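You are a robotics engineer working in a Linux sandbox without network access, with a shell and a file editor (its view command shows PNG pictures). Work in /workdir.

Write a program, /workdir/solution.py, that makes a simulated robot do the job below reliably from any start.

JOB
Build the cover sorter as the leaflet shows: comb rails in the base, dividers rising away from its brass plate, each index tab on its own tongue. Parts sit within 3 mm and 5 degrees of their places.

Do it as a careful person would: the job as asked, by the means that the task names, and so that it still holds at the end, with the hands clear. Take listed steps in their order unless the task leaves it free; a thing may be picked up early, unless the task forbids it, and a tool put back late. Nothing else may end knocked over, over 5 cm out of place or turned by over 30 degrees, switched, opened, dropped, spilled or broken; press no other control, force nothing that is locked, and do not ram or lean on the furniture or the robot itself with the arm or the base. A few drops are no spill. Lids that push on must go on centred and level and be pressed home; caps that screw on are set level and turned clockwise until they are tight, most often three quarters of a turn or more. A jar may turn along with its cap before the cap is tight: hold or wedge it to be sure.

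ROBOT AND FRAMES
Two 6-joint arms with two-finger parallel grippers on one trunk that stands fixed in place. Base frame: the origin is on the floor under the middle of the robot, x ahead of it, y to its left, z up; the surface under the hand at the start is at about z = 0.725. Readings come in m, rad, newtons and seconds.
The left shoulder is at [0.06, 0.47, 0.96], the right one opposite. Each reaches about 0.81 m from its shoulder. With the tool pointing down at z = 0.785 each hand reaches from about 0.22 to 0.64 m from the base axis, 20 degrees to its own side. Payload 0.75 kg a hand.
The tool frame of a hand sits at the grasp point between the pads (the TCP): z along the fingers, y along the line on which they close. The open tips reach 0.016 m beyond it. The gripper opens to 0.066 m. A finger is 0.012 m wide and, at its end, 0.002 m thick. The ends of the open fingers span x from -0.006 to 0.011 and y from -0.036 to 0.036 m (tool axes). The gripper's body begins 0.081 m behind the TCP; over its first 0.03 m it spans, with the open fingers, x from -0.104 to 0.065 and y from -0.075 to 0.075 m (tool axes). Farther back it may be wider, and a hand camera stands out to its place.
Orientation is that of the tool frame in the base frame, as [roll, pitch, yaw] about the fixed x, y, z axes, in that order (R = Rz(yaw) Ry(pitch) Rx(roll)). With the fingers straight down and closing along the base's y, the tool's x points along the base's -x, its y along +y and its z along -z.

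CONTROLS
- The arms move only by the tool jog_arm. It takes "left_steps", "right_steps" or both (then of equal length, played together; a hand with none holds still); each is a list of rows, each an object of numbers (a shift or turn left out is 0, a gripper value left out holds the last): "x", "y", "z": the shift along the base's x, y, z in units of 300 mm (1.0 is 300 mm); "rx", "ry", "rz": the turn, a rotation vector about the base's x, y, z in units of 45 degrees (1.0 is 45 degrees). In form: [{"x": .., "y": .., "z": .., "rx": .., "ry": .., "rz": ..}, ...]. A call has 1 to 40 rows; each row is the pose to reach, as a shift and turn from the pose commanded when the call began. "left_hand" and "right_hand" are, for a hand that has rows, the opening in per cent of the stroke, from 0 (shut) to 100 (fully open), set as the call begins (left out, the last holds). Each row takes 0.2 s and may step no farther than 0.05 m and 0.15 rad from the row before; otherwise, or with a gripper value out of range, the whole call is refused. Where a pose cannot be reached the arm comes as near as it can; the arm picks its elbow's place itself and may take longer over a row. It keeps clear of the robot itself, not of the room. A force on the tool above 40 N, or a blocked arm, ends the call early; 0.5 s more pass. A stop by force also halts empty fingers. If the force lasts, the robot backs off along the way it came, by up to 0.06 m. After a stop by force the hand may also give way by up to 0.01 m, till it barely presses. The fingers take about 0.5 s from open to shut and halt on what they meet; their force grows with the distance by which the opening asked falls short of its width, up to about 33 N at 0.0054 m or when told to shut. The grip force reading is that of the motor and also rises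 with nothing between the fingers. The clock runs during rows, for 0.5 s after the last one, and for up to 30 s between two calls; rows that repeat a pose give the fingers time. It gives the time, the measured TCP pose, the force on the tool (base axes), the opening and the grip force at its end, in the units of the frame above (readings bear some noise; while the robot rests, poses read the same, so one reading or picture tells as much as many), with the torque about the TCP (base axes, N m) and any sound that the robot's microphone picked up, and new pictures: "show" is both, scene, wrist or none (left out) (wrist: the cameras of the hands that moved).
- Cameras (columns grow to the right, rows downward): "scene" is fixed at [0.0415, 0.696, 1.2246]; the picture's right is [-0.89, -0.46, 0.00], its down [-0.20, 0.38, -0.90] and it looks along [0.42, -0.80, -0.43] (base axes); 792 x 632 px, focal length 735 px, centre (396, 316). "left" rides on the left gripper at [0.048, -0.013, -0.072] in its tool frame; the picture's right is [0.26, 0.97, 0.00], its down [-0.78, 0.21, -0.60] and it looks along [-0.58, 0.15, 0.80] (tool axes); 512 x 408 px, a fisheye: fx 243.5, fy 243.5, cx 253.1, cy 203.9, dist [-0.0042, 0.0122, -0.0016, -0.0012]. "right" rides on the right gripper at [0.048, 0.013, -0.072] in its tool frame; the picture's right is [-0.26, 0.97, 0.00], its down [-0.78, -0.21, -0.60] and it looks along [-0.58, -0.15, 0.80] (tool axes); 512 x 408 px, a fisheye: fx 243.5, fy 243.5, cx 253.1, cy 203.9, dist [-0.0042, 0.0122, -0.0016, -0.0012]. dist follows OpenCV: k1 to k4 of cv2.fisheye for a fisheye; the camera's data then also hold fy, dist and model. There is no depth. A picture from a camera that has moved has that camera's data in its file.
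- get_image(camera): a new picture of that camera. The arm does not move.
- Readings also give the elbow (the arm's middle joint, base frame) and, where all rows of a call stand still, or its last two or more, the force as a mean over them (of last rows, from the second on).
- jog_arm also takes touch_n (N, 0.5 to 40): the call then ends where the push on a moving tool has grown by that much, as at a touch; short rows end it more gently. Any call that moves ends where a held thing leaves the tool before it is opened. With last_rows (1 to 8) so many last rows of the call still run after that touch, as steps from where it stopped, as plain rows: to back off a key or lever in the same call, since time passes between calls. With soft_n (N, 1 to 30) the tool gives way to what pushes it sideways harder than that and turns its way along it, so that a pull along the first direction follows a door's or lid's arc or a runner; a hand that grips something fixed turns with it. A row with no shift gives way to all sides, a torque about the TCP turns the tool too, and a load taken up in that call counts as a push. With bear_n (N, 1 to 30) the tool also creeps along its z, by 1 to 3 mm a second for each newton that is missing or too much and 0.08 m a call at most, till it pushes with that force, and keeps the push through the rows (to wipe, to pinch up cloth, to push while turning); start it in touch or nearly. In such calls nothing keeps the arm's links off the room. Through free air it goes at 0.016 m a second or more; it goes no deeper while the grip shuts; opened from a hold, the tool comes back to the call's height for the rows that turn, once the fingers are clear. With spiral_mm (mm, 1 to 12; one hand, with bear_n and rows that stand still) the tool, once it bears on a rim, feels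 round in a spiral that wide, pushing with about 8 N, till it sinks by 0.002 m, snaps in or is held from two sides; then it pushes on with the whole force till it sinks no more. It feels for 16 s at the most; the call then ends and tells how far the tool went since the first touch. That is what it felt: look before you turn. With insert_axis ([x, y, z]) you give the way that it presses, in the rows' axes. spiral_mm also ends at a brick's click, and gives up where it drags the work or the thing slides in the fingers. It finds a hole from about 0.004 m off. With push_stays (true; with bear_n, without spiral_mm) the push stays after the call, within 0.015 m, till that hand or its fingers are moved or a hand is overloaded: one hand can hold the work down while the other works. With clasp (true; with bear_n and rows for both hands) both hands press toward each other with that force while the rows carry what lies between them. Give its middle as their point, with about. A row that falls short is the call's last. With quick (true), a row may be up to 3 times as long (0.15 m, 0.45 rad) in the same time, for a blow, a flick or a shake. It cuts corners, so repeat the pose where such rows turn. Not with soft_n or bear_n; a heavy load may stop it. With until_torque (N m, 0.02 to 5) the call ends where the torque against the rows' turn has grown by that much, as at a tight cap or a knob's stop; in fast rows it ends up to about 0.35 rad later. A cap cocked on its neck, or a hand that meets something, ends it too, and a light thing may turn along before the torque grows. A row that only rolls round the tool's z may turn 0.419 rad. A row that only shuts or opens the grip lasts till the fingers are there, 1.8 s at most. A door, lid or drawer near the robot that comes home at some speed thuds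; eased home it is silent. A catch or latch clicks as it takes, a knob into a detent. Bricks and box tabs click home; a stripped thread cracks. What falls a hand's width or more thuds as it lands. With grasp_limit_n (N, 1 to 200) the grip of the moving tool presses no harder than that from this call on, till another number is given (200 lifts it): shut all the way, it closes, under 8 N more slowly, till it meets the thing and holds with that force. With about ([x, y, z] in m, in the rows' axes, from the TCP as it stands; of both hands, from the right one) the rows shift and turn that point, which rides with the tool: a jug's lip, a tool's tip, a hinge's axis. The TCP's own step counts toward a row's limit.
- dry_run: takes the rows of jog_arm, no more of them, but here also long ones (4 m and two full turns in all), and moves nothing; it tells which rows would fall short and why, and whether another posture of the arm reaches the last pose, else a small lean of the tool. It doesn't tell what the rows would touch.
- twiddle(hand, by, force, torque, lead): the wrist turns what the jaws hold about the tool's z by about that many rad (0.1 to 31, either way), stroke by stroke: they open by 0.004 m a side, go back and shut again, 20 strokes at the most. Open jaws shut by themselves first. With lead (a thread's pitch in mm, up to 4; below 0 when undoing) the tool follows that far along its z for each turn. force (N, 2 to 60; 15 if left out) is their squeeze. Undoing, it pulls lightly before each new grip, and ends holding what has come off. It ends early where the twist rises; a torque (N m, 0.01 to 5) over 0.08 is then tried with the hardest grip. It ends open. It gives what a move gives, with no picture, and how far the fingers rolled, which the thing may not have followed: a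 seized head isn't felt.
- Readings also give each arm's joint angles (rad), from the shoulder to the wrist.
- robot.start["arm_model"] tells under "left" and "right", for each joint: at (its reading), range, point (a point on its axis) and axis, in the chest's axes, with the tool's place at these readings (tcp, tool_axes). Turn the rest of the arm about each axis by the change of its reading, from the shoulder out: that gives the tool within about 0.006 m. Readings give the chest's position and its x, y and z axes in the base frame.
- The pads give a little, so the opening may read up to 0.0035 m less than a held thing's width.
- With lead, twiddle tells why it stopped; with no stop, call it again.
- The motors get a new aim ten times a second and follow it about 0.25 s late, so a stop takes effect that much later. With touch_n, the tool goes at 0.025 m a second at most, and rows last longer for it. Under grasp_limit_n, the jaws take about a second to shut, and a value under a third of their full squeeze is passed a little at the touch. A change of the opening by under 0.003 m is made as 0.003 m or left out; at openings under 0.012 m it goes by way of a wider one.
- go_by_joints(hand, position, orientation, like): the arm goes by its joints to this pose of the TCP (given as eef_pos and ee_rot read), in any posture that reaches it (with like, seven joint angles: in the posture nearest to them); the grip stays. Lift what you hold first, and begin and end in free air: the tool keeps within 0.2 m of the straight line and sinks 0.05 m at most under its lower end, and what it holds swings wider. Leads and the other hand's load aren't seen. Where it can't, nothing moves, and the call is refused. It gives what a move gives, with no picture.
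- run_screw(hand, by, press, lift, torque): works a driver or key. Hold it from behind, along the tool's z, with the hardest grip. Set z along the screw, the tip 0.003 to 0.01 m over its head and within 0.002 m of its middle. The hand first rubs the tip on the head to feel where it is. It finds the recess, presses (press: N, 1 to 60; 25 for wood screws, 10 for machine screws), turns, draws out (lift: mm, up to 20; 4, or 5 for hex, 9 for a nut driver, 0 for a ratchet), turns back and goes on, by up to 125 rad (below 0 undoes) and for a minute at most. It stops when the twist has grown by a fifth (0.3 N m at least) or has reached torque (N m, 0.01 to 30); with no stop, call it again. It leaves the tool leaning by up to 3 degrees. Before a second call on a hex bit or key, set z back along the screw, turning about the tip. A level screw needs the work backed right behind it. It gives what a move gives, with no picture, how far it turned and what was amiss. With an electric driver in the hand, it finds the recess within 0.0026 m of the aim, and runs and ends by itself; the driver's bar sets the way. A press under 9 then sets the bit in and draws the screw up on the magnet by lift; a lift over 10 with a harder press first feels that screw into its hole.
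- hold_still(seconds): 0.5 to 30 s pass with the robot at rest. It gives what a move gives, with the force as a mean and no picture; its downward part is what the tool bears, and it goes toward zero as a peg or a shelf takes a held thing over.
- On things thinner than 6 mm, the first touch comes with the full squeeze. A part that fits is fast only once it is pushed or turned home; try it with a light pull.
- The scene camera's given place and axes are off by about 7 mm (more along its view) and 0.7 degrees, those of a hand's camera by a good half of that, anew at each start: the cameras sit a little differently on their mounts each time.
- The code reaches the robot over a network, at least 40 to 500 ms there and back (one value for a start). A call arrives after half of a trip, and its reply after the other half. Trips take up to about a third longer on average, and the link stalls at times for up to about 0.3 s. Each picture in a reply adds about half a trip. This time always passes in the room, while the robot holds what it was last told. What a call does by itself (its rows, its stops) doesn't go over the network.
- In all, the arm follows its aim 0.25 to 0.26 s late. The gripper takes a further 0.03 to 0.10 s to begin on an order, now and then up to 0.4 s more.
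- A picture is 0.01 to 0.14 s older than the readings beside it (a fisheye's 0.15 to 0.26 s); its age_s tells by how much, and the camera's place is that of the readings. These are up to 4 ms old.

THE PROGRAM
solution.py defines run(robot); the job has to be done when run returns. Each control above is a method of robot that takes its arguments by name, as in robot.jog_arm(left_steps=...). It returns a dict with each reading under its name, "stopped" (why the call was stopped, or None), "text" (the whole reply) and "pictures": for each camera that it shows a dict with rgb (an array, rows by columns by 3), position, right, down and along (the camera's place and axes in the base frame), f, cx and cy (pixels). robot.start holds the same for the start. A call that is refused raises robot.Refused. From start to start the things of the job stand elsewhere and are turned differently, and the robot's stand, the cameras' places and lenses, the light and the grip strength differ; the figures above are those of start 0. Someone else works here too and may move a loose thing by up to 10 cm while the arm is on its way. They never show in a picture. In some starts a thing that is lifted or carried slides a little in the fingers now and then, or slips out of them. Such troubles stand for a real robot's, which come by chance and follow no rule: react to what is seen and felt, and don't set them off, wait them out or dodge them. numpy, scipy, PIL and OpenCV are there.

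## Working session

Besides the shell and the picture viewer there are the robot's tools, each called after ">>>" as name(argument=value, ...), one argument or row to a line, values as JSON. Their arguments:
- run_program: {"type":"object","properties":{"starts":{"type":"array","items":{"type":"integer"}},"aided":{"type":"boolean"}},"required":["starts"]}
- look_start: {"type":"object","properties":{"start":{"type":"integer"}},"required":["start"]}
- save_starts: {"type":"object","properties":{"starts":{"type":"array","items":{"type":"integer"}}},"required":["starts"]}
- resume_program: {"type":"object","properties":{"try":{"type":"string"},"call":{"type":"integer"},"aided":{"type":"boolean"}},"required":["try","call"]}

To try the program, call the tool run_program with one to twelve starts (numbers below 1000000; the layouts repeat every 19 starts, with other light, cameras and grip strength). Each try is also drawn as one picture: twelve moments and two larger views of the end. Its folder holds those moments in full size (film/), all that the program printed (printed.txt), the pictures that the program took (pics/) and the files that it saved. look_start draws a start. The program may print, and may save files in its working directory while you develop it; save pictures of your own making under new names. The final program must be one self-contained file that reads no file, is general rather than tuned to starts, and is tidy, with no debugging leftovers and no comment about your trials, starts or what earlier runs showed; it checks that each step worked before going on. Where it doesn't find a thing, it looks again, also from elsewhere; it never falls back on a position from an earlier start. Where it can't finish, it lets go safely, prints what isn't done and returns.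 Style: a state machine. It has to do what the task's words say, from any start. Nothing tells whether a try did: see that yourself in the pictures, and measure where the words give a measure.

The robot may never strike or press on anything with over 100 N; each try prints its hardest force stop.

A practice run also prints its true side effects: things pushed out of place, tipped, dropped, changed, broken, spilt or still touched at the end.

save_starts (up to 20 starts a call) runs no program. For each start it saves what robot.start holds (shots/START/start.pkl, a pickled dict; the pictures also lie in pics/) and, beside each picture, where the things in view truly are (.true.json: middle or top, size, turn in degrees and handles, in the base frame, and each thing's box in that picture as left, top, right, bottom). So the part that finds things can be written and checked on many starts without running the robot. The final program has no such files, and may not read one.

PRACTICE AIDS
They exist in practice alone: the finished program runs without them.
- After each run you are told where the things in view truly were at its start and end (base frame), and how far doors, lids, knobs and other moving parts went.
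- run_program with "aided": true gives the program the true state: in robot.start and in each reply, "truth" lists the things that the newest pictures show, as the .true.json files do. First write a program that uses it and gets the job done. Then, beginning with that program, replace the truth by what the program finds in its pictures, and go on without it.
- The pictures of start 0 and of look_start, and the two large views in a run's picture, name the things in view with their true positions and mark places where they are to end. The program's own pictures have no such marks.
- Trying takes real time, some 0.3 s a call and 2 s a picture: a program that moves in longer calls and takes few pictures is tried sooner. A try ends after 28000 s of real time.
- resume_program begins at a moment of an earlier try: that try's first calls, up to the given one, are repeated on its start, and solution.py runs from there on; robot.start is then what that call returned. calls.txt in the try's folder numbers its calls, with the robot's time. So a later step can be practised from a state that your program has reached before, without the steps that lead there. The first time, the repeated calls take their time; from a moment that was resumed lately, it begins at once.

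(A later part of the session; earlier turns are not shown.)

```bash
cd /workdir; cat src/e_motion.py
```

```text
# --------------------------------------------------------------------------------------
# Motion. A joint rests within a band round its aim; the aim is led by that much.
# --------------------------------------------------------------------------------------
SAG_UNLOADED = np.array([0, 0.005, 0, 0, -0.001, 0])
SAG_PER_LOAD = np.array([0, 0.0024, 0.0017, 0, 0.009, 0])
BAND_UNLOADED = np.array([0.0022, 0.0056, 0.003, 0.0025, 0.003, 0.0025])
BAND_PER_LOAD = np.array([0, 0.0018, 0.001, 0, 0.003, 0])
LONGEST_SPAN = 0.602
JOINT_STEPS = np.array([0.05, 0.055, 0.08, 0.12, 0.11, 0.13])


class Drive:
    """Moves one arm through jog_arm and keeps track of what was commanded."""

    def __init__(self, robot, arm, listener):
        self.robot, self.arm, self.listener = robot, arm, listener
        self.command = arm.forward(arm.joints)
        self.in_step = False
        self.trim = np.zeros((2, 6))
        self.last_run = np.zeros(6)

    def aim(self):
        return self.arm.solve(self.command)

    def band(self, joints):
        """The leads with which the joints slide backward and forward."""
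        loads = self.arm.loads(joints)
        sag, width = SAG_UNLOADED + SAG_PER_LOAD * loads, BAND_UNLOADED + BAND_PER_LOAD * np.abs(loads)
        return self.trim[0] - sag - width, self.trim[1] - sag + width

    def get_in_step(self):
        """Make the commanded pose a known one; only in free air."""
        target = self.arm.forward(self.arm.joints + np.mean(self.band(self.arm.joints), axis=0))
        like = np.insert(self.arm.joints * self.arm.signs, 2, 0)
        self.listener(self.robot.go_by_joints(
            hand=self.arm.name, position=target[:3, 3].tolist(), like=like.tolist(),
            orientation=Rotation.from_matrix(target[:3, :3]).as_euler("xyz").tolist()))
        self.command, self.in_step = target, True

    def send(self, aims, hold=1, opening=None, show=None):
        """Command these joint vectors one after the other. Returns the reply of the last call."""
        poses, last = [], self.command
        for target in self.arm.forward(np.array(aims)):
            wrist = self.arm.wrist(target)
            target[:3, 3] -= wrist * max(0, 1 - LONGEST_SPAN / np.linalg.norm(wrist))
            poses += between(last, target, 0.045, 0.14)
            last = target
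        poses += [last] * hold
        while poses:
            count = next((k for k, target in enumerate(poses[:40]) if turn_between(self.command, target) > 2.8), 40)
            batch, poses = poses[:count], poses[count:]
            arguments = {self.arm.name + "_steps": [self._row(target) for target in batch]}
            if opening is not None:
                arguments[self.arm.name + "_hand"] = float(np.clip(100 * opening / FULL_OPENING, 0, 100))
            if show and not poses:
                arguments["show"] = show
            reply = self.robot.jog_arm(**arguments)
            self.command = batch[-1]
            self.listener(reply)
            if reply["stopped"] or "out of reach" in reply["text"]:
                self.command, self.in_step = self.arm.forward(self.arm.joints), False
                break
        return reply

    def _row(self, target):
        shift = (target[:3, 3] - self.command[:3, 3]) / 0.3
        turn = rotation_vector(target[:3, :3] @ self.command[:3, :3].T) / (np.pi / 4)
        return dict(zip(("x", "y", "z", "rx", "ry", "rz"), np.r_[shift, turn].tolist()))

    def follow(self, path, steady=False, **options):
        """Lead the joints along a path of readings.

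        A steady move carries on with the leads that the last one left, so pushes add up;
        any other starts afresh, and learns from where the joints come to rest.
        """
        first, last, aims, run = self.arm.joints, self.arm.joints, [], np.zeros(6)
        backward, forward = self.band(last)
        share = (self.aim() - last - backward) / (forward - backward)
        least, most = 0, 1
        if steady:
            least = np.where(self.last_run < -0.001, share, np.minimum(0, share))
            most = np.where(self.last_run > 0.001, share, np.maximum(1, share))
        for joints in path:
            step, last = joints - last, joints
            run = np.where(step * run < 0, 0, run) + step
            share = np.clip(share + step / 0.003, np.minimum(least, most), np.maximum(least, most))
            backward, forward = self.band(joints)
            aims.append(joints + backward + share * (forward - backward))
        reply = self.send(aims, **options)
        self.last_run = np.where((self.arm.joints - first) * run > 0, self.arm.joints - first, 0)
        if self.in_step and not steady:
            miss = np.clip(last - self.arm.joints, -0.006, 0.006)
            self.trim += 0.15 * miss * np.array([run < -0.015, run > 0.015])
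        return reply

    def back_off(self, shift):
        """Shift the tool, whether or not the commanded pose is known."""
        self.send([self.arm.solve(pose(shift) @ self.command)])

    def open_to(self, opening):
        """Work the fingers while the arm keeps its aim."""
        self.send([self.aim()], hold=3, opening=opening)

    def relax(self, **options):
        """Aim at where the arm is, so that it presses on nothing."""
        self.last_run = np.zeros(6)
        return self.send([self.arm.joints + np.mean(self.band(self.arm.joints), axis=0)], **options)
```

```bash
cd /workdir; ./build.sh dev/trace.py; rm -rf /tmp/src_027; cp -r src /tmp/src_027; cat src/h_kit.py src/i_station.py
```

```text
# --------------------------------------------------------------------------------------
# The kit in the world: its parts, where they are, and where they belong
# --------------------------------------------------------------------------------------
SHIFT_ALLOWED, TURN_ALLOWED = 0.003, np.radians(5)
TAB_MARGIN = 0.0008
# How loosely the parts sit: the spreads of their shifts and turns, in their own axes.
IN_RACK = (0.001, 0.001, 0.0003, 0.008, 0.001, 0.004)
IN_GROOVE = (0.0004, 0.0004, 0.0002, 0.015, 0.001, 0.003)
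IN_SLOTS = (0.0008, 0.0008, 0.0003, 0.015, 0.001, 0.004)
ON_TONGUE = (0.0004, 0.0004, 0.0003, 0.02, 0.01, 0.03)
LEANING = (0.0005, 0.0003, 0.0005, 0.02, 0.002, 0.002)


class Part:
    """A part enters its place with two feet, 'span' apart; 'play' is how loosely it then sits."""

    def __init__(self, body, colour, grips=(), home=None, span=0.0, play=None):
        self.body, self.colour, self.grips, self.home, self.span, self.play = body, colour, grips, home, span, play
        self.is_tab = colour in TAB_COLOURS
        self.margin = TAB_MARGIN if self.is_tab else 0.0
        self.place = self.slot = self.lost_at = None


class Kit:
    def __init__(self, world):
        self.world = world
        self.base = self._body("base", base_shape())
        self.racks = (self._body("rail rack", block_shape(RAIL_RACK_SIZE)),
                      self._body("divider rack", block_shape(DIVIDER_RACK_SIZE)))
        self.board = Part(self.base, "walnut")
        self.rails = [self._rail(side) for side in (-1, 1)]
        self.dividers = [self._divider(rank) for rank in range(7)]
        self.tabs = [self._tab(rank) for rank in range(1, 7)]
        for k, rail in enumerate(self.rails):
            self._pack(rail, self.racks[0], (k - 0.5) * RAIL_RACK_PITCH)
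        for k, rank in enumerate(RACK_ORDER):
            self._pack(self.dividers[rank], self.racks[1], (k - 3) * DIVIDER_RACK_PITCH)

    def _pack(self, part, rack, across):
        part.slot = Place(rack, pose((0, across, RACK_FLOOR)), rack.shape.bounds[1, 2] - RACK_FLOOR, toll=EASY)
        self.rest(part, part.slot, IN_RACK)

    def _body(self, name, shape):
        return self.world.add(name, shape, np.eye(4), None, np.full(6, 0.001))

    def _rail(self, side):
        (length, thickness, top), end_tooth = RAIL_SIZE, RAIL_SIZE[0] / 2 - 3 * SLOT_PITCH - SLOT_WIDTH / 2
        grips = plate_grips(top, thickness) + flat_grips(RAIL_SIZE, (np.arange(4) - 1.5) * SLOT_PITCH)
        for end in (-1, 1):
            grips += lying_grips(end * (length - end_tooth) / 2, top - 0.006, end_tooth, thickness, 65, NARROW_GAP)
        home = Place(self.base, upright(side * GROOVE_X, 0, BASE_SIZE[2] - GROOVE_DEPTH, np.pi / 2), GROOVE_DEPTH)
        return Part(self._body("comb rail", rail_shape()), "cherry", grips, home, length, IN_GROOVE)

    def _divider(self, rank):
        along, top, tongue = (rank - 3) * SLOT_PITCH, DIVIDER_HEIGHTS[rank], TONGUE_X[rank]
        grips = plate_grips(top, DIVIDER_THICKNESS)
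        if tongue is not None:
            grips += lying_grips(tongue, top + 0.8 * TONGUE_HEIGHT, TONGUE_WIDTH, DIVIDER_THICKNESS, 55, TAKING_GAP)
        slots = [(rail.body, (along, 0, RAIL_SIZE[2] - SLOT_DEPTH)) for rail in self.rails]
        home = Place(self.base, pose((0, along, BASE_SIZE[2])), 2 * SLOT_DEPTH, slots, either_way=tongue is None)
        body = self._body(f"divider {rank + 1}", divider_shape(rank))
        return Part(body, "plywood", grips, home, 2 * GROOVE_X, IN_SLOTS)

    def _tab(self, rank):
        colour, grips = TAB_COLOURS[rank], tab_grips()
        home = Place(self.dividers[rank].body, pose((TONGUE_X[rank], 0, DIVIDER_HEIGHTS[rank])), TONGUE_HEIGHT)
        return Part(self._body(f"{colour} tab", block_shape(TAB_SIZE, TAB_RADIUS)), colour, grips, home, 0.0, ON_TONGUE)

    def in_order(self):
        """The leaflet's order: rails, dividers from the back, the three back tabs, the three front tabs.

        The rail farther from the left arm goes first, so that the other groove is free to hand it over in.
        """
        rails = sorted(self.rails, key=lambda rail: rail.home.pose()[1, 3])
        return rails + self.dividers[::-1] + self.tabs[3:] + self.tabs[:3]

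    def to_do(self):
        return [part for part in self.in_order() if not self.sits(part)]

    def plates_in(self, board):
        return [part for part in self.rails + self.dividers if part.body.parent is board]

    def loose_tabs(self):
        return [tab for tab in self.tabs if tab.lost_at is None and tab.body.parent in (None, self.base)]

    def rest(self, part, place, spreads, turn=EITHER_WAY[0]):
        """A part stands in a place; only a divider that waits there may be told from its half turn."""
        part.place, part.body.present = place, True
        local = place.local @ turn if part in self.dividers[1:] else place.local
        self.world.put(part.body, local, place.parent, spreads)

    @staticmethod
    def take_out(part):
        """Each time that a part is taken out of its home to be seated better, less margin is asked of it."""
        if part.place is part.home:
            part.margin /= 2
        part.place = None

    def settle(self, body):
        """A divider that was pushed about with a tab settles back in its slots, though it may still lean."""
        settled = [divider for divider in self.dividers if divider.body is body and divider.place is divider.home]
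        for divider in settled:
            self.rest(divider, divider.home, divider.play)
        return {divider.body: LEANING for divider in settled}

    def lose(self, part):
        self.world.attach(part.body, None)
        part.place, part.lost_at, part.body.present = None, part.body.pose(), False

    def regain(self, part):
        """A part that was found stands in a seat, or else lies loose."""
        part.place, part.lost_at = Place(None, part.body.pose(), 0.0 if part.is_tab else part.home.depth), None
        for seat, turn in product([part.home] + self.free_seats(part), EITHER_WAY):
            off = inverse(seat.pose() @ turn) @ part.body.pose()
            leeway = (0.03 if seat.parent in self.racks else 0.003, 0.003, 0.003)
            if (np.abs(off[:3, 3]) < leeway).all() and turn_between(off, np.eye(4)) < 2 * TURN_ALLOWED:
                part.place = seat
                self.world.attach(part.body, seat.parent)
                if part not in self.dividers[1:]:
                    self.world.turn_frame(part.body, turn)
                return
        place = resting_pose(part.body.shape, part.body.pose())
        if place is not None:
            self.world.put(part.body, place, None, in_own_axes(place, on_table(0.001, 0.02)))

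    def on_base(self, part):
        """Where a part belongs, in the base's frame."""
        return self.dividers[self.tabs.index(part) + 1].home.local @ part.home.local if part.is_tab else part.home.local

    def sits(self, part):
        """Whether a part, as last seen, is at home."""
        if part.place is not part.home:
            return False
        middle, home = pose(part.body.shape.bounds.mean(axis=0)), self.base.pose() @ self.on_base(part)
        offs = [inverse(home @ turn @ middle) @ part.body.pose() @ middle for turn in part.home.turns]
        allowed = SHIFT_ALLOWED - part.margin
        return any(np.linalg.norm(off[:3, 3]) < allowed and turn_between(off, np.eye(4)) < TURN_ALLOWED for off in offs)

    def template(self, board):
        """What a rack or the base looks like from above, with the plates that are in it."""
        plates = self.plates_in(board)
        colour = plates[-1].colour if plates else self.board.colour
        return piece_template([(board.shape, np.eye(4))] + [(part.body.shape, part.body.local) for part in plates
                                                            if part.colour == colour], colour)

    def free_seats(self, part):
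        """The empty seats and rack slots of a part's fellows, in which it can wait to be gripped anew."""
        fellows = next(group for group in (self.rails, self.dividers, self.tabs) if part in group)
        seats = [fellow.home for fellow in fellows if fellow.home.parent.rides_on(self.base)]
        seats += [fellow.slot for fellow in fellows if fellow.slot and fellow.slot.parent.present]
        taken = [fellow.place for fellow in fellows] + [part.home]
        return [seat for seat in seats if seat not in taken]

    def beds(self, part, spots):
        """Where a part can be laid on its face: a tab at some spots, a rail on the base between the grooves."""
        if part in self.rails:
            return [Place(None, self.base.pose() @ upright(x, 0, BASE_SIZE[2], yaw) @ lying(RAIL_SIZE))
                    for x, yaw in product((0, -0.04, 0.04), ACROSS)]
        return [Place(None, spot.local @ turn @ lying(TAB_SIZE)) for spot, turn in product(spots, EITHER_WAY)]

    def apart_from_sorter(self, planner):
        return planner.obstacles([body for body in self.world.solids() if body.rides_on(self.base)])

    def built(self, base):
        """The shapes of the base with its rails and dividers, were it to stand at this pose."""
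        plates = [(part.body.shape, base @ part.home.local) for part in self.rails + self.dividers]
        return [(self.base.shape, base)] + plates


# --------------------------------------------------------------------------------------
# Siting: the base is slid to where the arms reach all its seats
# --------------------------------------------------------------------------------------
def free_sites(kit, planner):
    """The poses to which the base can slide straight, tabs aside, and the room round it there."""
    here, outline = kit.base.pose(), kit.base.shape.points[kit.base.shape.strides >= 0.008]
    outline = outline[(outline[:, 2] > BASE_SIZE[2] - 0.001) & (np.abs(outline[:, :2]).max(axis=1) > 0.104)]
    x, y, yaw = *here[:2, 3], yaw_of(here)
    sites = np.array([upright(x + 0.015 * ahead, y + 0.012 * aside, TABLE_Z, yaw + 0.1 * turn)
                      for ahead, aside, turn in product(range(-16, 9), range(-6, 7), range(-2, 3))])
    front = transform_by_each(sites, outline)[..., 0].min(axis=1)
    sites = sites[front > min(planner.tabletop.edge, transform(here, outline)[:, 0].min() - 0.001)]
    obstacles = planner.obstacles([kit.base] + [part.body for part in kit.tabs + kit.plates_in(kit.base)])
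    points = np.c_[outline, np.zeros(len(outline))]
    least = min(0.008, planner.clearance(here[None], points, obstacles)[0] - 0.001)
    for share in (0.25, 0.5, 0.75, 1.0):
        room = planner.clearance(here + share * (sites - here), points, obstacles)
        sites, room = sites[room > least], room[room > least]
    return sites, room


def choose_site(kit, planner, reluctance):
    """The site at which what is left to do is easiest, if that outweighs the reluctance to slide."""
    def easiest(hand, part, home, start=None):
        """For each site, the cost of the best grip for a seat, and if given for a start as well."""
        total, tools = gather([grip for grip in part.grips if grip.cost < AWKWARD], "cost", "tool")
        for held in [(sites @ home)[:, None] @ tools] + ([] if start is None else [start @ tools]):
            total = total + shortfall(hand.arm.leeway(hand.arm.solve(held), held) - 0.04, 0.25)
        return total.min(axis=1)

    (sites, room), to_do, here = free_sites(kit, planner), kit.to_do(), kit.base.pose()
    left, right = planner.world.hands["left"], planner.world.hands["right"]
    costs = shortfall(room, AMPLE)
    for part in (part for part in kit.dividers if part in to_do):
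        from_rack = [easiest(right, part, part.home.local @ turn, part.body.pose()) for turn in part.home.turns]
        costs += 0.5 * np.minimum(12, np.min(from_rack, axis=0))
    rail_homes = [rail.home.local for rail in kit.rails if rail in to_do]
    tab_homes = [kit.on_base(tab) for tab in kit.tabs if tab in to_do]
    for part, homes in ((kit.rails[0], rail_homes), (kit.tabs[0], tab_homes[:1] + tab_homes[1:][-1:])):
        if homes:
            by_left, by_right = ([easiest(hand, part, home) for home in homes] for hand in (left, right))
            handed_over = REGRIP + np.min(by_left, axis=0) + np.sum(by_right, axis=0)
            costs += np.minimum(50, np.min(by_left, axis=0) + np.minimum(np.max(by_left, axis=0), handed_over))
    change = np.linalg.norm((sites - here)[:, :2], axis=1)
    slide = change[:, 3] + 0.2 * change[:, 0]
    best = np.argmin(costs + 3 * slide + reluctance * (slide > 0.001))
    return sites[best] if slide[best] > 0.001 else here


def slide_toward(kit, planner, site):
    """The move that slides the base to a site or part of the way, by a lip or else by a low plate."""
    here, grips = kit.base.pose(), lip_grips()
    for part in kit.plates_in(kit.base)[:3]:
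        grips += [Grip(part.body.local @ grip.tool, grip.width, grip.cost + 40 * grip.tool[2, 3])
                  for grip in part.grips if grip.cost < 2.2]
    (tools, openings), obstacles = gather(grips, "tool", "leaving"), kit.apart_from_sorter(planner)
    best, steps = NO_MOVE, between(here, site, 0.015, 0.05)
    for hand, costs in planner.taking_costs(grips, here, 0.0, planner.obstacles([kit.base])).items():
        for number, place in enumerate(steps, 1):
            open_to, total = np.isfinite(costs), costs + 12 * (1 - number / len(steps))
            if open_to.any():
                total[open_to] += planner.tool_costs(hand, place @ tools[open_to], openings[open_to], 0.0, obstacles)
                costs[np.isinf(total)] = np.inf
            if total.min() < best.cost:
                best = Move(total.min(), hand, grips[total.argmin()], Place(None, place), np.eye(4))
    return best


def tab_in_the_way(kit, planner, tab, site):
    """Whether a tab stands where the base will slide, or would be hard to take beside the built sorter."""
    outline = transform(tab.body.pose(), tab.body.shape.points)
    if any(kit.base.shape.distance(transform(inverse(step), outline), 0.02).min() < 0.015
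           for step in between(kit.base.pose(), site, 0.01, 0.05)):
        return True
    now = planner.obstacles([tab.body])
    later = planner.obstacles([tab.body, kit.base] + [part.body for part in kit.plates_in(kit.base)]) + kit.built(site)
    before, after = (np.min(list(planner.taking_costs(tab.grips, tab.body.pose(), HOVER, obstacles).values()))
                     for obstacles in (now, later))
    return after > before + 0.5


def move_aside(kit, planner, tab, site):
    """The move that takes a tab to a spot clear of the base's way and of the built sorter."""
    now = planner.obstacles([tab.body])
    way = [(kit.base.shape, step) for step in between(kit.base.pose(), site, 0.03, 0.1)]
    bare = len(kit.plates_in(kit.base)) <= len(kit.rails)
    on_base = [Place(kit.base, upright(0, 0, BASE_SIZE[2], yaw)) for yaw in np.arange(4) * np.pi / 4 if bare]
    return planner.next_move(tab, planner.spots(now + way + kit.built(site), 2), on_base, [])


# --------------------------------------------------------------------------------------
# The robot: its hands move, look, take and let go, and the world keeps up with them
# --------------------------------------------------------------------------------------
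PARKED = {"left": tool_pose((0.29, 0.38, 1.03), np.pi), "right": tool_pose((0.33, -0.39, 1.05), np.pi)}
FINGER_SPREAD = (0.0002, 0.0002, 0.0002, 0.001, 0.001, 0.001)
# How a held part may move, in the tool's axes: between two looks, as the jaws shut, and when it slides.
SLIP_SPREAD = (0.0005, 0, 0.0005, 0, 0.005, 0)
GRASP_SPREAD = (0.0007, 0.003, 0.0003, 0.03, 0.005, 0.02)
IN_HAND = (0.003, 0.0002, 0.004, 0.002, 0.04, 0.002)
IN_SEAT = (0.002, 0.001, 0.002, 0.02, 0.015, 0.005)
NUDGED = on_table(0.002, 0.015)
SEEING_RANGE = 0.5
# From this opening on, the camera looks along between the fingers, and they hide nothing of what they hold.
WIDE_OPEN = 0.02


class Trouble(Exception):
    """A step did not work out; maybe a body was lost from sight."""

    def __init__(self, text, lost=None):
        super().__init__(text)
        self.lost = lost


class Shot:
    """A camera's picture; a hand's comes with the readings at which it was taken."""

    def __init__(self, camera, data):
        self.camera, self.hand, self.picture = camera, camera.parent, Picture(data)
        self.joints = self.hand and self.hand.arm.joints
        self.report = {}

    def placed(self):
        """The picture, with its camera where it is now thought to have been."""
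        self.picture.eye = self.hand.poses_at(self.joints) @ self.camera.local if self.hand else self.camera.local
        return self.picture


class Station:
    def __init__(self, robot):
        self.robot = robot
        self.world = World({name: Arm(name, robot.start) for name in PARKED})
        self.planner = Planner(self.world)
        self.hands = list(self.world.hands.values())
        self.reply = robot.start
        for hand in self.hands:
            mount = inverse(hand.arm.forward(hand.joints)) @ Picture(robot.start["pictures"][hand.name]).given_pose
            hand.camera = self.world.add("camera", None, mount, hand, MOUNT_SPREAD)
            hand.fingers = self.world.add("fingers", None, np.eye(4), hand, FINGER_SPREAD)
            hand.drive = Drive(robot, hand.arm, self.listen)
        tripod = Picture(robot.start["pictures"]["scene"]).given_pose
        self.scene = self.world.add("camera", None, tripod, None, TRIPOD_SPREAD)

    def listen(self, reply):
        self.reply = reply
        for hand in self.hands:
            hand.arm.read(reply)
        self.world.take_readings()

    def held_by(self, hand):
        return [body for body in self.world.solids() if body.parent is hand]

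    def follow(self, hand, path, **options):
        if not hand.drive.in_step:
            hand.drive.get_in_step()
        reply = hand.drive.follow(path, **options)
        if self.held_by(hand) and hand.arm.opening < 0.002:
            body = self.held_by(hand)[0]
            raise Trouble(f"the {body.name} has slipped out of the fingers", body)
        if not hand.drive.in_step:
            raise Trouble(f"the {hand.name} arm was stopped ({reply['stopped'] or 'out of reach'})")

    def guide(self, hand, tool, step=0.008, **options):
        """Move the tool along a straight line."""
        self.follow(hand, hand.joints_for(np.array(between(hand.pose(), tool, step, 0.05))), **options)

    def outline(self, hand, opening=0.0):
        """Points on a hand and on what it holds, in the tool's frame, each with the room that it needs."""
        held = [transform(body.local, body.shape.points[body.shape.strides >= 0.004]) for body in self.held_by(hand)]
        held = [np.c_[points, np.full(len(points), 0.002)] for points in held]
        return np.concatenate([hand_points(max(hand.arm.opening, opening))] + held)

    def travel(self, hand, tool, **options):
        """Move the tool, and what it holds, over everything that is in the way."""
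        points = self.outline(hand, options.get("opening") or 0.0)
        obstacles = self.planner.obstacles(self.held_by(hand))
        corners, room = self.planner.route(hand, hand.joints_for(tool), points, obstacles)
        if room < -AMPLE:
            raise Trouble(f"the {hand.name} hand has no free way")
        path = [hand.arm.joints]
        for corner in corners:
            start = path[-1]
            shares = np.linspace(0, 1, 3 + int(1.3 * np.abs((corner - start) / JOINT_STEPS).max()))[1:]
            path += [start + (corner - start) * share * share * (3 - 2 * share) for share in shares]
        self.follow(hand, path[1:], **options)

    def descend_on(self, board, hand, tool, **options):
        """Travel to a pose among what stands on a board, after a look from above it: the board may have been moved."""
        top = max((body.corners()[:, 2].max() for body in self.world.solids() if body.rides_on(board)), default=TABLE_Z)
        rise = top - transform(tool, self.outline(hand)[:, :3])[:, 2].min()
        if rise > 0:
            self.travel(hand, hand.poses_at(hand.arm.raised(hand.joints_for(tool), rise + 0.01)), **options)
            self.look(hand)
        self.travel(hand, tool, **options)

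    def park(self, hand):
        if np.linalg.norm(hand.pose()[:3, 3] - PARKED[hand.name][:3, 3]) > 0.04:
            self.travel(hand, PARKED[hand.name])

    def make_way_for(self, hand):
        for other in self.hands:
            if other is not hand:
                self.park(other)

    def _take(self, name, camera):
        data = (self.reply.get("pictures") or {}).get(name)
        return Shot(camera, data or self.robot.get_image(camera=name)["pictures"][name])

    def shoot(self, hand, show="wrist"):
        """Take a picture at rest; the empty fingers in it tell how the camera sits."""
        if not hand.drive.in_step:
            hand.drive.get_in_step()
        hand.drive.send([hand.drive.aim()], hold=0, show=show)
        shot = self._take(hand.name, hand.camera)
        if not self.held_by(hand):
            hand.fingers.shape = finger_shape(hand.arm.opening)
            self.world.observe([(shot.picture, hand.camera)], [hand.fingers])
        unhidden = [body for body in self.held_by(hand) if hand.arm.opening > WIDE_OPEN]
        shot.picture.blot([transform(inverse(hand.camera.local), piece) for piece in finger_pieces(hand.arm.opening)],
                          [transform(inverse(hand.camera.pose()), body.corners()) for body in unhidden])
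        return shot

    def shoot_scene(self):
        shot = self._take("scene", self.scene)
        pieces = [piece for hand in self.hands for piece in hand.pieces()]
        shot.picture.blot([transform(inverse(self.scene.local), piece) for piece in pieces])
        self.world.loosen(self.scene, np.full(6, 1e-4))
        return shot

    @contextmanager
    def back_at(self, shot):
        """For a while, the world's arm stands as it did for a shot."""
        arm = (shot.hand or self.hands[0]).arm
        now, arm.joints = arm.joints, shot.joints if shot.hand else arm.joints
        self.world.take_readings()
        yield
        arm.joints = now
        self.world.take_readings()

    def study(self, shots, bodies, doubts=None, least=0.5):
        """Learn where some bodies are from a shot, new or old, and maybe the scene camera's of that moment."""
        with self.back_at(shots[0]):
            return self.world.observe([(shot.picture, shot.camera) for shot in shots], bodies, doubts, least)

    def nearby(self, shot):
        eye = shot.placed().eye[:3, 3]
        return [body for body in self.world.solids() if np.linalg.norm(body.pose()[:3, 3] - eye) < SEEING_RANGE]

    def look(self, hand, needed=None, doubts=None):
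        """Learn from new pictures. What is needed or in doubt is also sought a little way off.

        What is needed has to be seen, and a laden board that is in plain view has to fit.
        """
        shot, needed = self.shoot(hand, "both"), needed or {}
        for body in self.held_by(hand):
            self.world.loosen(body, in_own_axes(body.local, SLIP_SPREAD))
        shot.report = self.study([shot, self.shoot_scene()], self.nearby(shot), {**(doubts or {}), **needed})
        boards = [body.root() for body in self.world.solids() if body.root() is not body]
        for body in sorted(shot.report, key=lambda body: body.slots.start):
            share, count = shot.report[body]
            missed = body in needed and share < (0.3 if body.parent is hand else 0.5)
            if missed or body in boards and count >= 100 and share < 0.4:
                raise Trouble(f"the {body.name} is not where it should be", body)
        return shot
```

```bash
cd /workdir; cat src/k_seating.py src/l_builder.py
```

```text
# --------------------------------------------------------------------------------------
# Seating: a held part is lined up by eye, lowered, and lifted and tried again where it catches
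# --------------------------------------------------------------------------------------
HOME = 0.002


class Seating:
    """The lead foot is the one on the camera's side; offsets and heights are that foot's, from its goal.

    They count in a seat's own axes, and on a plain spot in the room's.
    """

    def __init__(self, station, part, move):
        self.station, self.world, self.part, self.move, self.hand = station, station.world, part, move, move.hand
        self.side = np.sign(inverse(part.body.local)[0, 0]) or 1.0
        self.foot = pose(EX * self.side * part.span / 2, None if move.place.depth else move.goal()[:3, :3].T)

    def offset(self):
        """The lead foot's offset along and across the part, its height, and the other foot's."""
        seen = inverse(self.move.goal() @ self.foot) @ self.part.body.pose() @ self.foot
        return np.r_[seen[:3, 3] * (self.side, 1, 1), transform(seen, -2 * self.foot[:3, 3])[2]]

    def wanted(self, along, across, height, trailing=None):
        tilt = 0 if trailing is None else self.side * (trailing - height) / self.part.span
        off = pose((along * self.side, across, height), rotation(EY * tilt))
        return self.move.goal() @ self.foot @ off @ inverse(self.foot)

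    def bring(self, place, step=0.004, **options):
        self.station.guide(self.hand, place @ inverse(self.part.body.local), step, **options)

    def look(self):
        """The part may have slid in the fingers, and what it goes into may have been nudged."""
        needed, doubts, place = {self.part.body: in_own_axes(self.part.body.local, IN_HAND)}, {}, self.move.place
        if place.parent is not None:
            needed[place.parent.root()] = NUDGED
            self.world.loosen(place.parent.root(), on_table(0.0002, 0.0007))
            for body in [place.parent] * (place.parent.parent is not None) + [body for body, _ in place.supports]:
                self.world.loosen(body, (0.0001, 0.0001, 0, 0.004, 0, 0))
                doubts[body] = LEANING
        self.station.look(self.hand, needed, doubts)

    def line_up(self, along, across, height, trailing=None, within=0.0005, rounds=5):
        """Correct by the readings until the lead foot is where it is wanted."""
        for _ in range(rounds):
            place = self.wanted(along, across, height, trailing)
            off = inverse(place @ self.foot) @ self.part.body.pose() @ self.foot
            skew = abs(yaw_of(off)) * self.part.span
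            if np.abs(off[:2, 3]).max() < within and abs(off[2, 3]) < 0.002 and skew < 3 * within:
                return
            self.bring(place)

    def lower(self, along, across, height, trailing=None, stride=0.004):
        """Go down in strides for as long as the part follows."""
        level = self.offset()[2]
        rise = 0 if trailing is None else trailing - height
        while level > height + 1e-4:
            level = max(height, level - stride)
            self.bring(self.wanted(along, across, level, level + rise if rise else None), 0.002, steady=True)
            if self.offset()[2] > level + 0.0035:
                return False
        return True

    @staticmethod
    def dither(attempt):
        """Offsets along and across that try the aim first, and then wind outward round it."""
        return 0.0009 * np.sqrt(max(attempt - 1, 0)) * np.array((1.3 * np.sin(2.4 * attempt), np.cos(2.4 * attempt)))

    def is_home(self, stalls):
        """A part that keeps stopping at much the same height is given the benefit of the doubt."""
        return self.offset()[2:].max() < HOME + 0.001 * np.clip(stalls, 0, 2)

    def seat_rail(self):
        """One corner goes into the groove first, and is pushed to the groove's end; then the rail is levelled."""
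        gate, rise = GROOVE_DEPTH, 0.009
        self.line_up(-0.003, 0, gate + 0.008, gate + 0.008 + rise, 0.001)
        for attempt in range(12):
            across = self.dither(attempt)[1]
            self.look()
            self.line_up(-0.003, across, gate + 0.002, gate + 0.002 + rise)
            self.lower(-0.003, across, 0.002, 0.002 + rise)
            self.look()
            if self.offset()[2] < gate - 0.003:
                for along in (0.0005, 0.002):
                    self.bring(self.wanted(along, 0, 0.001, 0.001 + rise), 0.001, steady=True)
                for trailing in (0.006, 0.002, -0.002, -0.002):
                    self.bring(self.wanted(0.001, 0, min(trailing, -0.001), trailing), 0.002, steady=True)
                self.look()
                if self.is_home(attempt):
                    return
            self.bring(self.wanted(-0.002, 0, gate + 0.005, gate + 0.005 + rise))
        raise Trouble("the rail does not go into its groove")

    def seat_plainly(self, gates):
        """Go level through each gate: a height at which the part can catch.

        What sticks beyond the last gate is eased up and lowered again; if that keeps failing, it is drawn out.
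        """
        self.line_up(0, 0, gates[0] + 0.008, None, 0.001)
        attempts = dict.fromkeys(gates + (0.0,), 0)
        while max(attempts.values()) < 14:
            self.look()
            if self.is_home(attempts[0.0] - 1):
                return
            height = self.offset()[2:].max()
            ahead = [gate for gate in gates if height > gate - 0.003]
            gate = max(ahead, default=0.0 if attempts[0.0] < 3 else gates[-1])
            along, across = self.dither(attempts[gate])
            attempts[gate] += 1
            if gate:
                caught_at = np.clip(height, gate, gate + 0.008) if attempts[gate] > 1 else gate
                self.line_up(along, across, 0.003 + caught_at)
            else:
                self.line_up(0, 0, height + 0.002, rounds=2)
            if not gate or self.lower(along, across, gate - 0.007):
                floor = 0.0005 - 0.001 * attempts[0.0] if self.part.is_tab else -0.002
                self.lower(0, 0, max([other + 0.004 for other in gates if other < gate], default=floor))
            if self.offset()[2:].max() > HOME:
                self.hand.drive.relax()
        raise Trouble(f"the {self.part.body.name} does not go in")

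    def right_divider(self):
        """A divider that was pushed aslant may stay so; the tab on it serves as a handle to set it upright."""
        above_slots = self.move.place.local[2, 3] - SLOT_DEPTH
        for _ in range(3):
            back = above_slots * self.move.goal()[2, 1]
            if abs(back) < 0.0012:
                return
            self.line_up(0, back, 0.001, None, 0.001, 3)
            self.look()

    def set_down(self):
        self.line_up(0, 0, 0.005, None, 0.002)
        self.lower(0, 0, -0.003, None, 0.003)


# --------------------------------------------------------------------------------------
# The job, as a state machine
# --------------------------------------------------------------------------------------
TRIES_PER_PART, TRIES_TO_PUT_AWAY = 14, 4


class State(Enum):
    SURVEY = auto()
    SEARCH = auto()
    SITE = auto()
    CHOOSE = auto()
    APPROACH = auto()
    GRASP = auto()
    SLIDE = auto()
    LIFT = auto()
    CARRY = auto()
    SEAT = auto()
    RELEASE = auto()
    INSPECT = auto()
    RECOVER = auto()
    REPLAN = auto()
    LET_GO = auto()
    FINISH = auto()
    DONE = auto()


AFTER_TROUBLE = {State.RECOVER: State.LET_GO, State.LET_GO: State.FINISH, State.FINISH: State.DONE}


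class Builder:
    """Each state is a method that returns the next state; one that meets trouble leads to RECOVER.

    Every move of a part and every trouble with it uses up one of its tries.
    """

    def __init__(self, robot):
        self.station = Station(robot)
        self.world, self.planner = self.station.world, self.station.planner
        self.kit = Kit(self.world)
        self.scout = Scout(self.station, self.kit)
        self.part = self.move = self.lost = None
        self.tries = Counter()
        self.front_known = self.stuck = False
        self.slides_left = 4

    def run(self):
        state = State.SURVEY
        while state is not State.DONE:
            try:
                state = getattr(self, state.name.lower())()
            except (Trouble, self.station.robot.Refused) as trouble:
                print(f"{state.name.lower()}: {trouble}")
                self.lost = getattr(trouble, "lost", None)
                self.tries[self.part] += 1
                state = AFTER_TROUBLE.get(state, State.RECOVER)
        for part in self.kit.to_do():
            print(f"not done: the {part.body.name} is not in its place")

    def holding(self):
        return self.move is not None and self.part.body.parent is self.move.hand

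    def take_up(self, part, move):
        """Go in for a move, if a hand can make it and the part has tries left."""
        self.part, self.move = part, move if move.hand and self.tries[part] < TRIES_PER_PART else None
        self.tries[part] += self.move is not None
        return self.move is not None

    def map_table(self):
        self.planner.tabletop = Tabletop([shot.placed() for shot in self.scout.shots], self.world.solids())

    def survey(self):
        """Find the kit, or check that it is still where it was."""
        kit, scout, station = self.kit, self.scout, self.station
        before = kit.base.pose()
        scout.survey()
        if not scout.find_base():
            raise Trouble("the base is not found")
        if self.stuck or not np.allclose(before, kit.base.pose(), atol=0.015):
            self.slides_left = 4
        for rack in kit.racks:
            if not scout.find_rack(rack) and not rack.present and kit.plates_in(rack):
                raise Trouble(f"the {rack.name} is not found")
            scout.review([rack])
        unseen = [tab for tab in kit.loose_tabs() if not scout.find_tab(tab)]
        scout.review(self.world.solids())
        for tab in unseen:
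            scout.find_tab(tab)
        self.map_table()
        station.study([station.shoot_scene()], [], {station.scene: None}, least=0.4)
        self.front_known = self.front_known or scout.find_front()
        if not self.front_known:
            raise Trouble("the brass plate is not found")
        return State.REPLAN if self.holding() else State.SEARCH

    def search(self):
        """Look closer for each part that was lost or has not been found."""
        for part in self.kit.in_order():
            if not part.body.present:
                if not self.scout.find_lost(part):
                    raise Trouble(f"the {part.body.name} is not found")
                self.map_table()
        return State.SITE

    def site(self):
        """Move tabs out of the way, and slide the base to where the arms reach all its seats."""
        kit, planner = self.kit, self.planner
        if self.slides_left:
            site = choose_site(kit, planner, 0.0 if self.stuck else 1.2 if kit.plates_in(kit.base) else 0.6)
            for tab in kit.loose_tabs():
                if tab_in_the_way(kit, planner, tab, site) and self.take_up(tab, move_aside(kit, planner, tab, site)):
                    return State.APPROACH
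            self.slides_left, self.stuck = self.slides_left - 1, False
            if not np.allclose(site, kit.base.pose()) and self.take_up(kit.board, slide_toward(kit, planner, site)):
                return State.APPROACH
        self.slides_left = 0
        return State.CHOOSE

    def choose(self):
        """The next part's next move. One that has toppled may have to be laid elsewhere before it can be stood up."""
        kit, planner = self.kit, self.planner
        if not kit.to_do():
            return State.INSPECT
        part = kit.to_do()[0]
        spots = planner.spots(planner.obstacles([part.body])) if part.is_tab else []
        move = planner.next_move(part, [part.home], kit.free_seats(part), spots)
        if move.hand is None and part.body.pose()[2, 2] < 0.5:
            move = planner.next_move(part, spots[:8] or [part.home] + kit.free_seats(part), [], kit.beds(part, spots))
        if not self.take_up(part, move):
            self.stuck = True
            raise Trouble(f"the {part.body.name} cannot be brought to its place")
        return State.APPROACH

    def approach(self):
        station, hand, body, grip = self.station, self.move.hand, self.part.body, self.move.grip
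        needed = {body: IN_SEAT, body.root(): in_own_axes(body.root().pose(), on_table(0.004, 0.03))}
        station.make_way_for(hand)
        station.descend_on(body.root(), hand, body.pose() @ grip.take @ pose(-EZ * STAND_OFF), opening=grip.taking)
        station.look(hand, needed)
        near = grip.take @ pose(-EZ * (0.025 if grip.gap > NARROW_GAP else 0.01))
        station.guide(hand, body.pose() @ near)
        station.look(hand, needed)
        for _ in range(3):
            if abs((inverse(hand.pose()) @ body.pose() @ near)[1, 3]) > 0.0008:
                station.guide(hand, body.pose() @ near)
        take = pose(-EZ * 0.002 * (grip.cost >= AWKWARD and not self.part.is_tab)) @ body.pose() @ grip.take
        station.guide(hand, take, 0.005)
        for _ in range(2):
            if np.linalg.norm((hand.pose() - take)[:3, 3]) > 0.002:
                station.guide(hand, take, steady=True)
        return State.GRASP

    def grasp(self):
        hand, body, grip = self.move.hand, self.part.body, self.move.grip
        hand.drive.relax(opening=0.0, hold=3)
        if not -0.0036 < hand.arm.opening - grip.width < 0.002:
            raise Trouble(f"the {body.name} is not between the fingers")
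        if self.part is self.kit.board:
            return State.SLIDE
        self.world.attach(body, hand)
        self.world.loosen(body, in_own_axes(body.local, GRASP_SPREAD))
        self.world.loosen(body, in_own_axes(body.pose(), on_table(0.0, 0.3 * self.part.is_tab)))
        for _ in range(2):
            self.world.impose(hand, body, grip.tool, (1, 0.0003, 1, 0.005, 1, 0.005))
        return State.LIFT

    def slide(self):
        station, hand, base, site = self.station, self.move.hand, self.kit.base, self.move.goal()
        tool = inverse(base.pose()) @ hand.pose()
        for number, place in enumerate(between(base.pose(), site, 0.008, 0.03) + [site] * 2):
            station.guide(hand, place @ tool, 0.003, steady=True)
            if number % 3 == 2:
                self.track_base(tool)
        hand.drive.relax()
        self.track_base(tool)
        hand.drive.relax(opening=self.move.grip.leaving, hold=3)
        station.guide(hand, hand.pose() @ pose(-EZ * STAND_OFF))
        self.world.loosen(base, NUDGED)
        station.look(hand, {base: NUDGED})
        return State.SITE

    def track_base(self, tool):
        hand, base = self.move.hand, self.kit.base
        yaw = yaw_of(base.pose())
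        middle = hand.pose()[:3, 3] - rotation(EZ * yaw) @ tool[:3, 3]
        self.world.put(base, upright(*middle[:2], TABLE_Z, yaw), None, (0.004, 0.006, 0.001, 0.01, 0.01, 0.05))
        self.station.look(hand, {base: NUDGED})

    def look_at_held(self):
        self.station.look(self.move.hand, {self.part.body: in_own_axes(self.part.body.local, IN_HAND)})

    def lift(self):
        hand, depth = self.move.hand, self.part.place.depth
        self.kit.take_out(self.part)
        self.station.guide(hand, pose(EZ * (depth + HOVER)) @ hand.pose(), 0.005)
        self.look_at_held()
        return State.CARRY

    def carry(self):
        place = self.move.place
        above = pose(EZ * (place.depth + HOVER)) @ self.move.goal()
        board = place.parent and place.parent.root()
        self.station.descend_on(board, self.move.hand, above @ inverse(self.part.body.local))
        Seating(self.station, self.part, self.move).look()
        return State.SEAT

    def seat(self):
        seating, place = Seating(self.station, self.part, self.move), self.move.place
        if not place.depth:
            seating.set_down()
        elif self.part in self.kit.rails and place.parent is self.kit.base:
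            seating.seat_rail()
        else:
            seating.seat_plainly((place.depth, place.depth / 2) if place.supports else (place.depth,))
        if place.depth and self.part.is_tab:
            seating.right_divider()
        else:
            self.move.hand.drive.relax()
        return State.RELEASE

    def release(self):
        hand, part, place = self.move.hand, self.part, self.move.place
        loose = in_own_axes(self.move.goal(), on_table(0.003, 0.1))
        hand.drive.open_to(self.move.grip.leaving)
        self.kit.rest(part, place, part.play if place.depth else loose, self.move.turn)
        self.station.guide(hand, hand.pose() @ pose(-EZ * STAND_OFF), 0.006)
        self.station.look(hand, {part.body: IN_SEAT if place.depth else loose}, self.kit.settle(place.parent))
        if place is part.home and not self.kit.sits(part):
            raise Trouble(f"the {part.body.name} does not sit right")
        return State.SITE

    def inspect(self):
        """Look at the sorter from both sides; each part has to be seen in its place."""
        station, base, reports = self.station, self.kit.base, []
        bodies = [part.body for part in self.kit.in_order()]
        for hand in station.hands:
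            top, direction = transform(base.pose(), EZ * 0.16), np.array((-0.3, hand.arm.side, 1.5))
            _, tool = self.planner.viewpoint([hand], top, direction, 0.18)
            if tool is not None:
                station.make_way_for(hand)
                station.travel(hand, tool)
                reports.append(station.look(hand, {base: NUDGED}, dict.fromkeys(bodies, IN_SEAT)).report)
        for body in bodies:
            if max((report[body][0] for report in reports if report[body][1] >= 2 * FEWEST_POINTS), default=1) < 0.4:
                raise Trouble(f"the {body.name} is not seen in its place", body)
        return State.CHOOSE if self.kit.to_do() else State.FINISH

    def recover(self):
        """Forget where a lost thing was, and get the hand clear, with its part if it still has it."""
        kit, hand, lost = self.kit, self.move and self.move.hand, self.lost
        if self.holding() and hand.arm.opening < 0.002:
            lost = self.part.body
        elif self.holding() and lost is self.part.body:
            self.world.loosen(lost, 3 * in_own_axes(lost.local, IN_HAND))
            lost = None
        if lost in (kit.base, *kit.racks):
            lost.present = False
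        elif lost is not None:
            kit.lose(next(part for part in kit.in_order() if part.body is lost))
        elif hand is not None:
            shun(self.move.grip, self.part.grips)
        if hand is not None and hand.pose()[2, 3] < TABLE_Z + 0.25:
            if self.holding():
                hand.drive.back_off(EZ * (self.part.home.depth + HOVER))
            else:
                hand.drive.open_to(hand.arm.opening + LEAVING_GAP)
                hand.drive.back_off(-STAND_OFF * hand.pose()[:3, 2])
        allowed = TRIES_PER_PART + TRIES_TO_PUT_AWAY * self.holding()
        return State.SURVEY if self.tries[self.part] < allowed else State.LET_GO

    def replan(self):
        """Go on with the part that is in the hand, or put it away where that is out of reach or keeps failing."""
        part, move, obstacles = self.part, self.move, self.planner.obstacles([self.part.body])
        self.look_at_held()
        away = self.kit.free_seats(part) + (self.planner.spots(obstacles) if part.is_tab else [])
        targets = [(move.place, move.turn, 0.6 * self.tries[part])]
        targets += [target for place in away for target in place.targets(EASY)]
        held = Grip(inverse(part.body.local), move.grip.width, 0.0)
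        best = self.planner.best_move([held], {move.hand: np.zeros(1)}, targets, obstacles)
        if best.hand is None:
            raise Trouble(f"there is no place for the {part.body.name}")
        move.place, move.turn = best.place, best.turn
        return State.CARRY

    def let_go(self):
        """A part that could not be put away is lowered till it nearly touches something, and left there."""
        if self.holding():
            station, hand = self.station, self.move.hand
            points, obstacles = station.outline(hand), self.planner.obstacles([self.part.body])
            station.travel(hand, pose(EX * max(0, self.planner.tabletop.edge + 0.12 - hand.pose()[0, 3])) @ hand.pose())
            tools = np.array([pose(-EZ * drop) @ hand.pose() for drop in np.arange(0, 0.4, 0.002)])
            station.guide(hand, tools[np.argmax(self.planner.clearance(tools, points, obstacles) < 0)])
            hand.drive.relax(opening=self.move.grip.leaving, hold=3)
            self.kit.lose(self.part)
            station.guide(hand, hand.pose() @ pose(-EZ * STAND_OFF))
        return State.FINISH

    def finish(self):
        for hand in self.station.hands:
            self.station.park(hand)
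        return State.DONE


def run(robot):
    Builder(robot).run()
```

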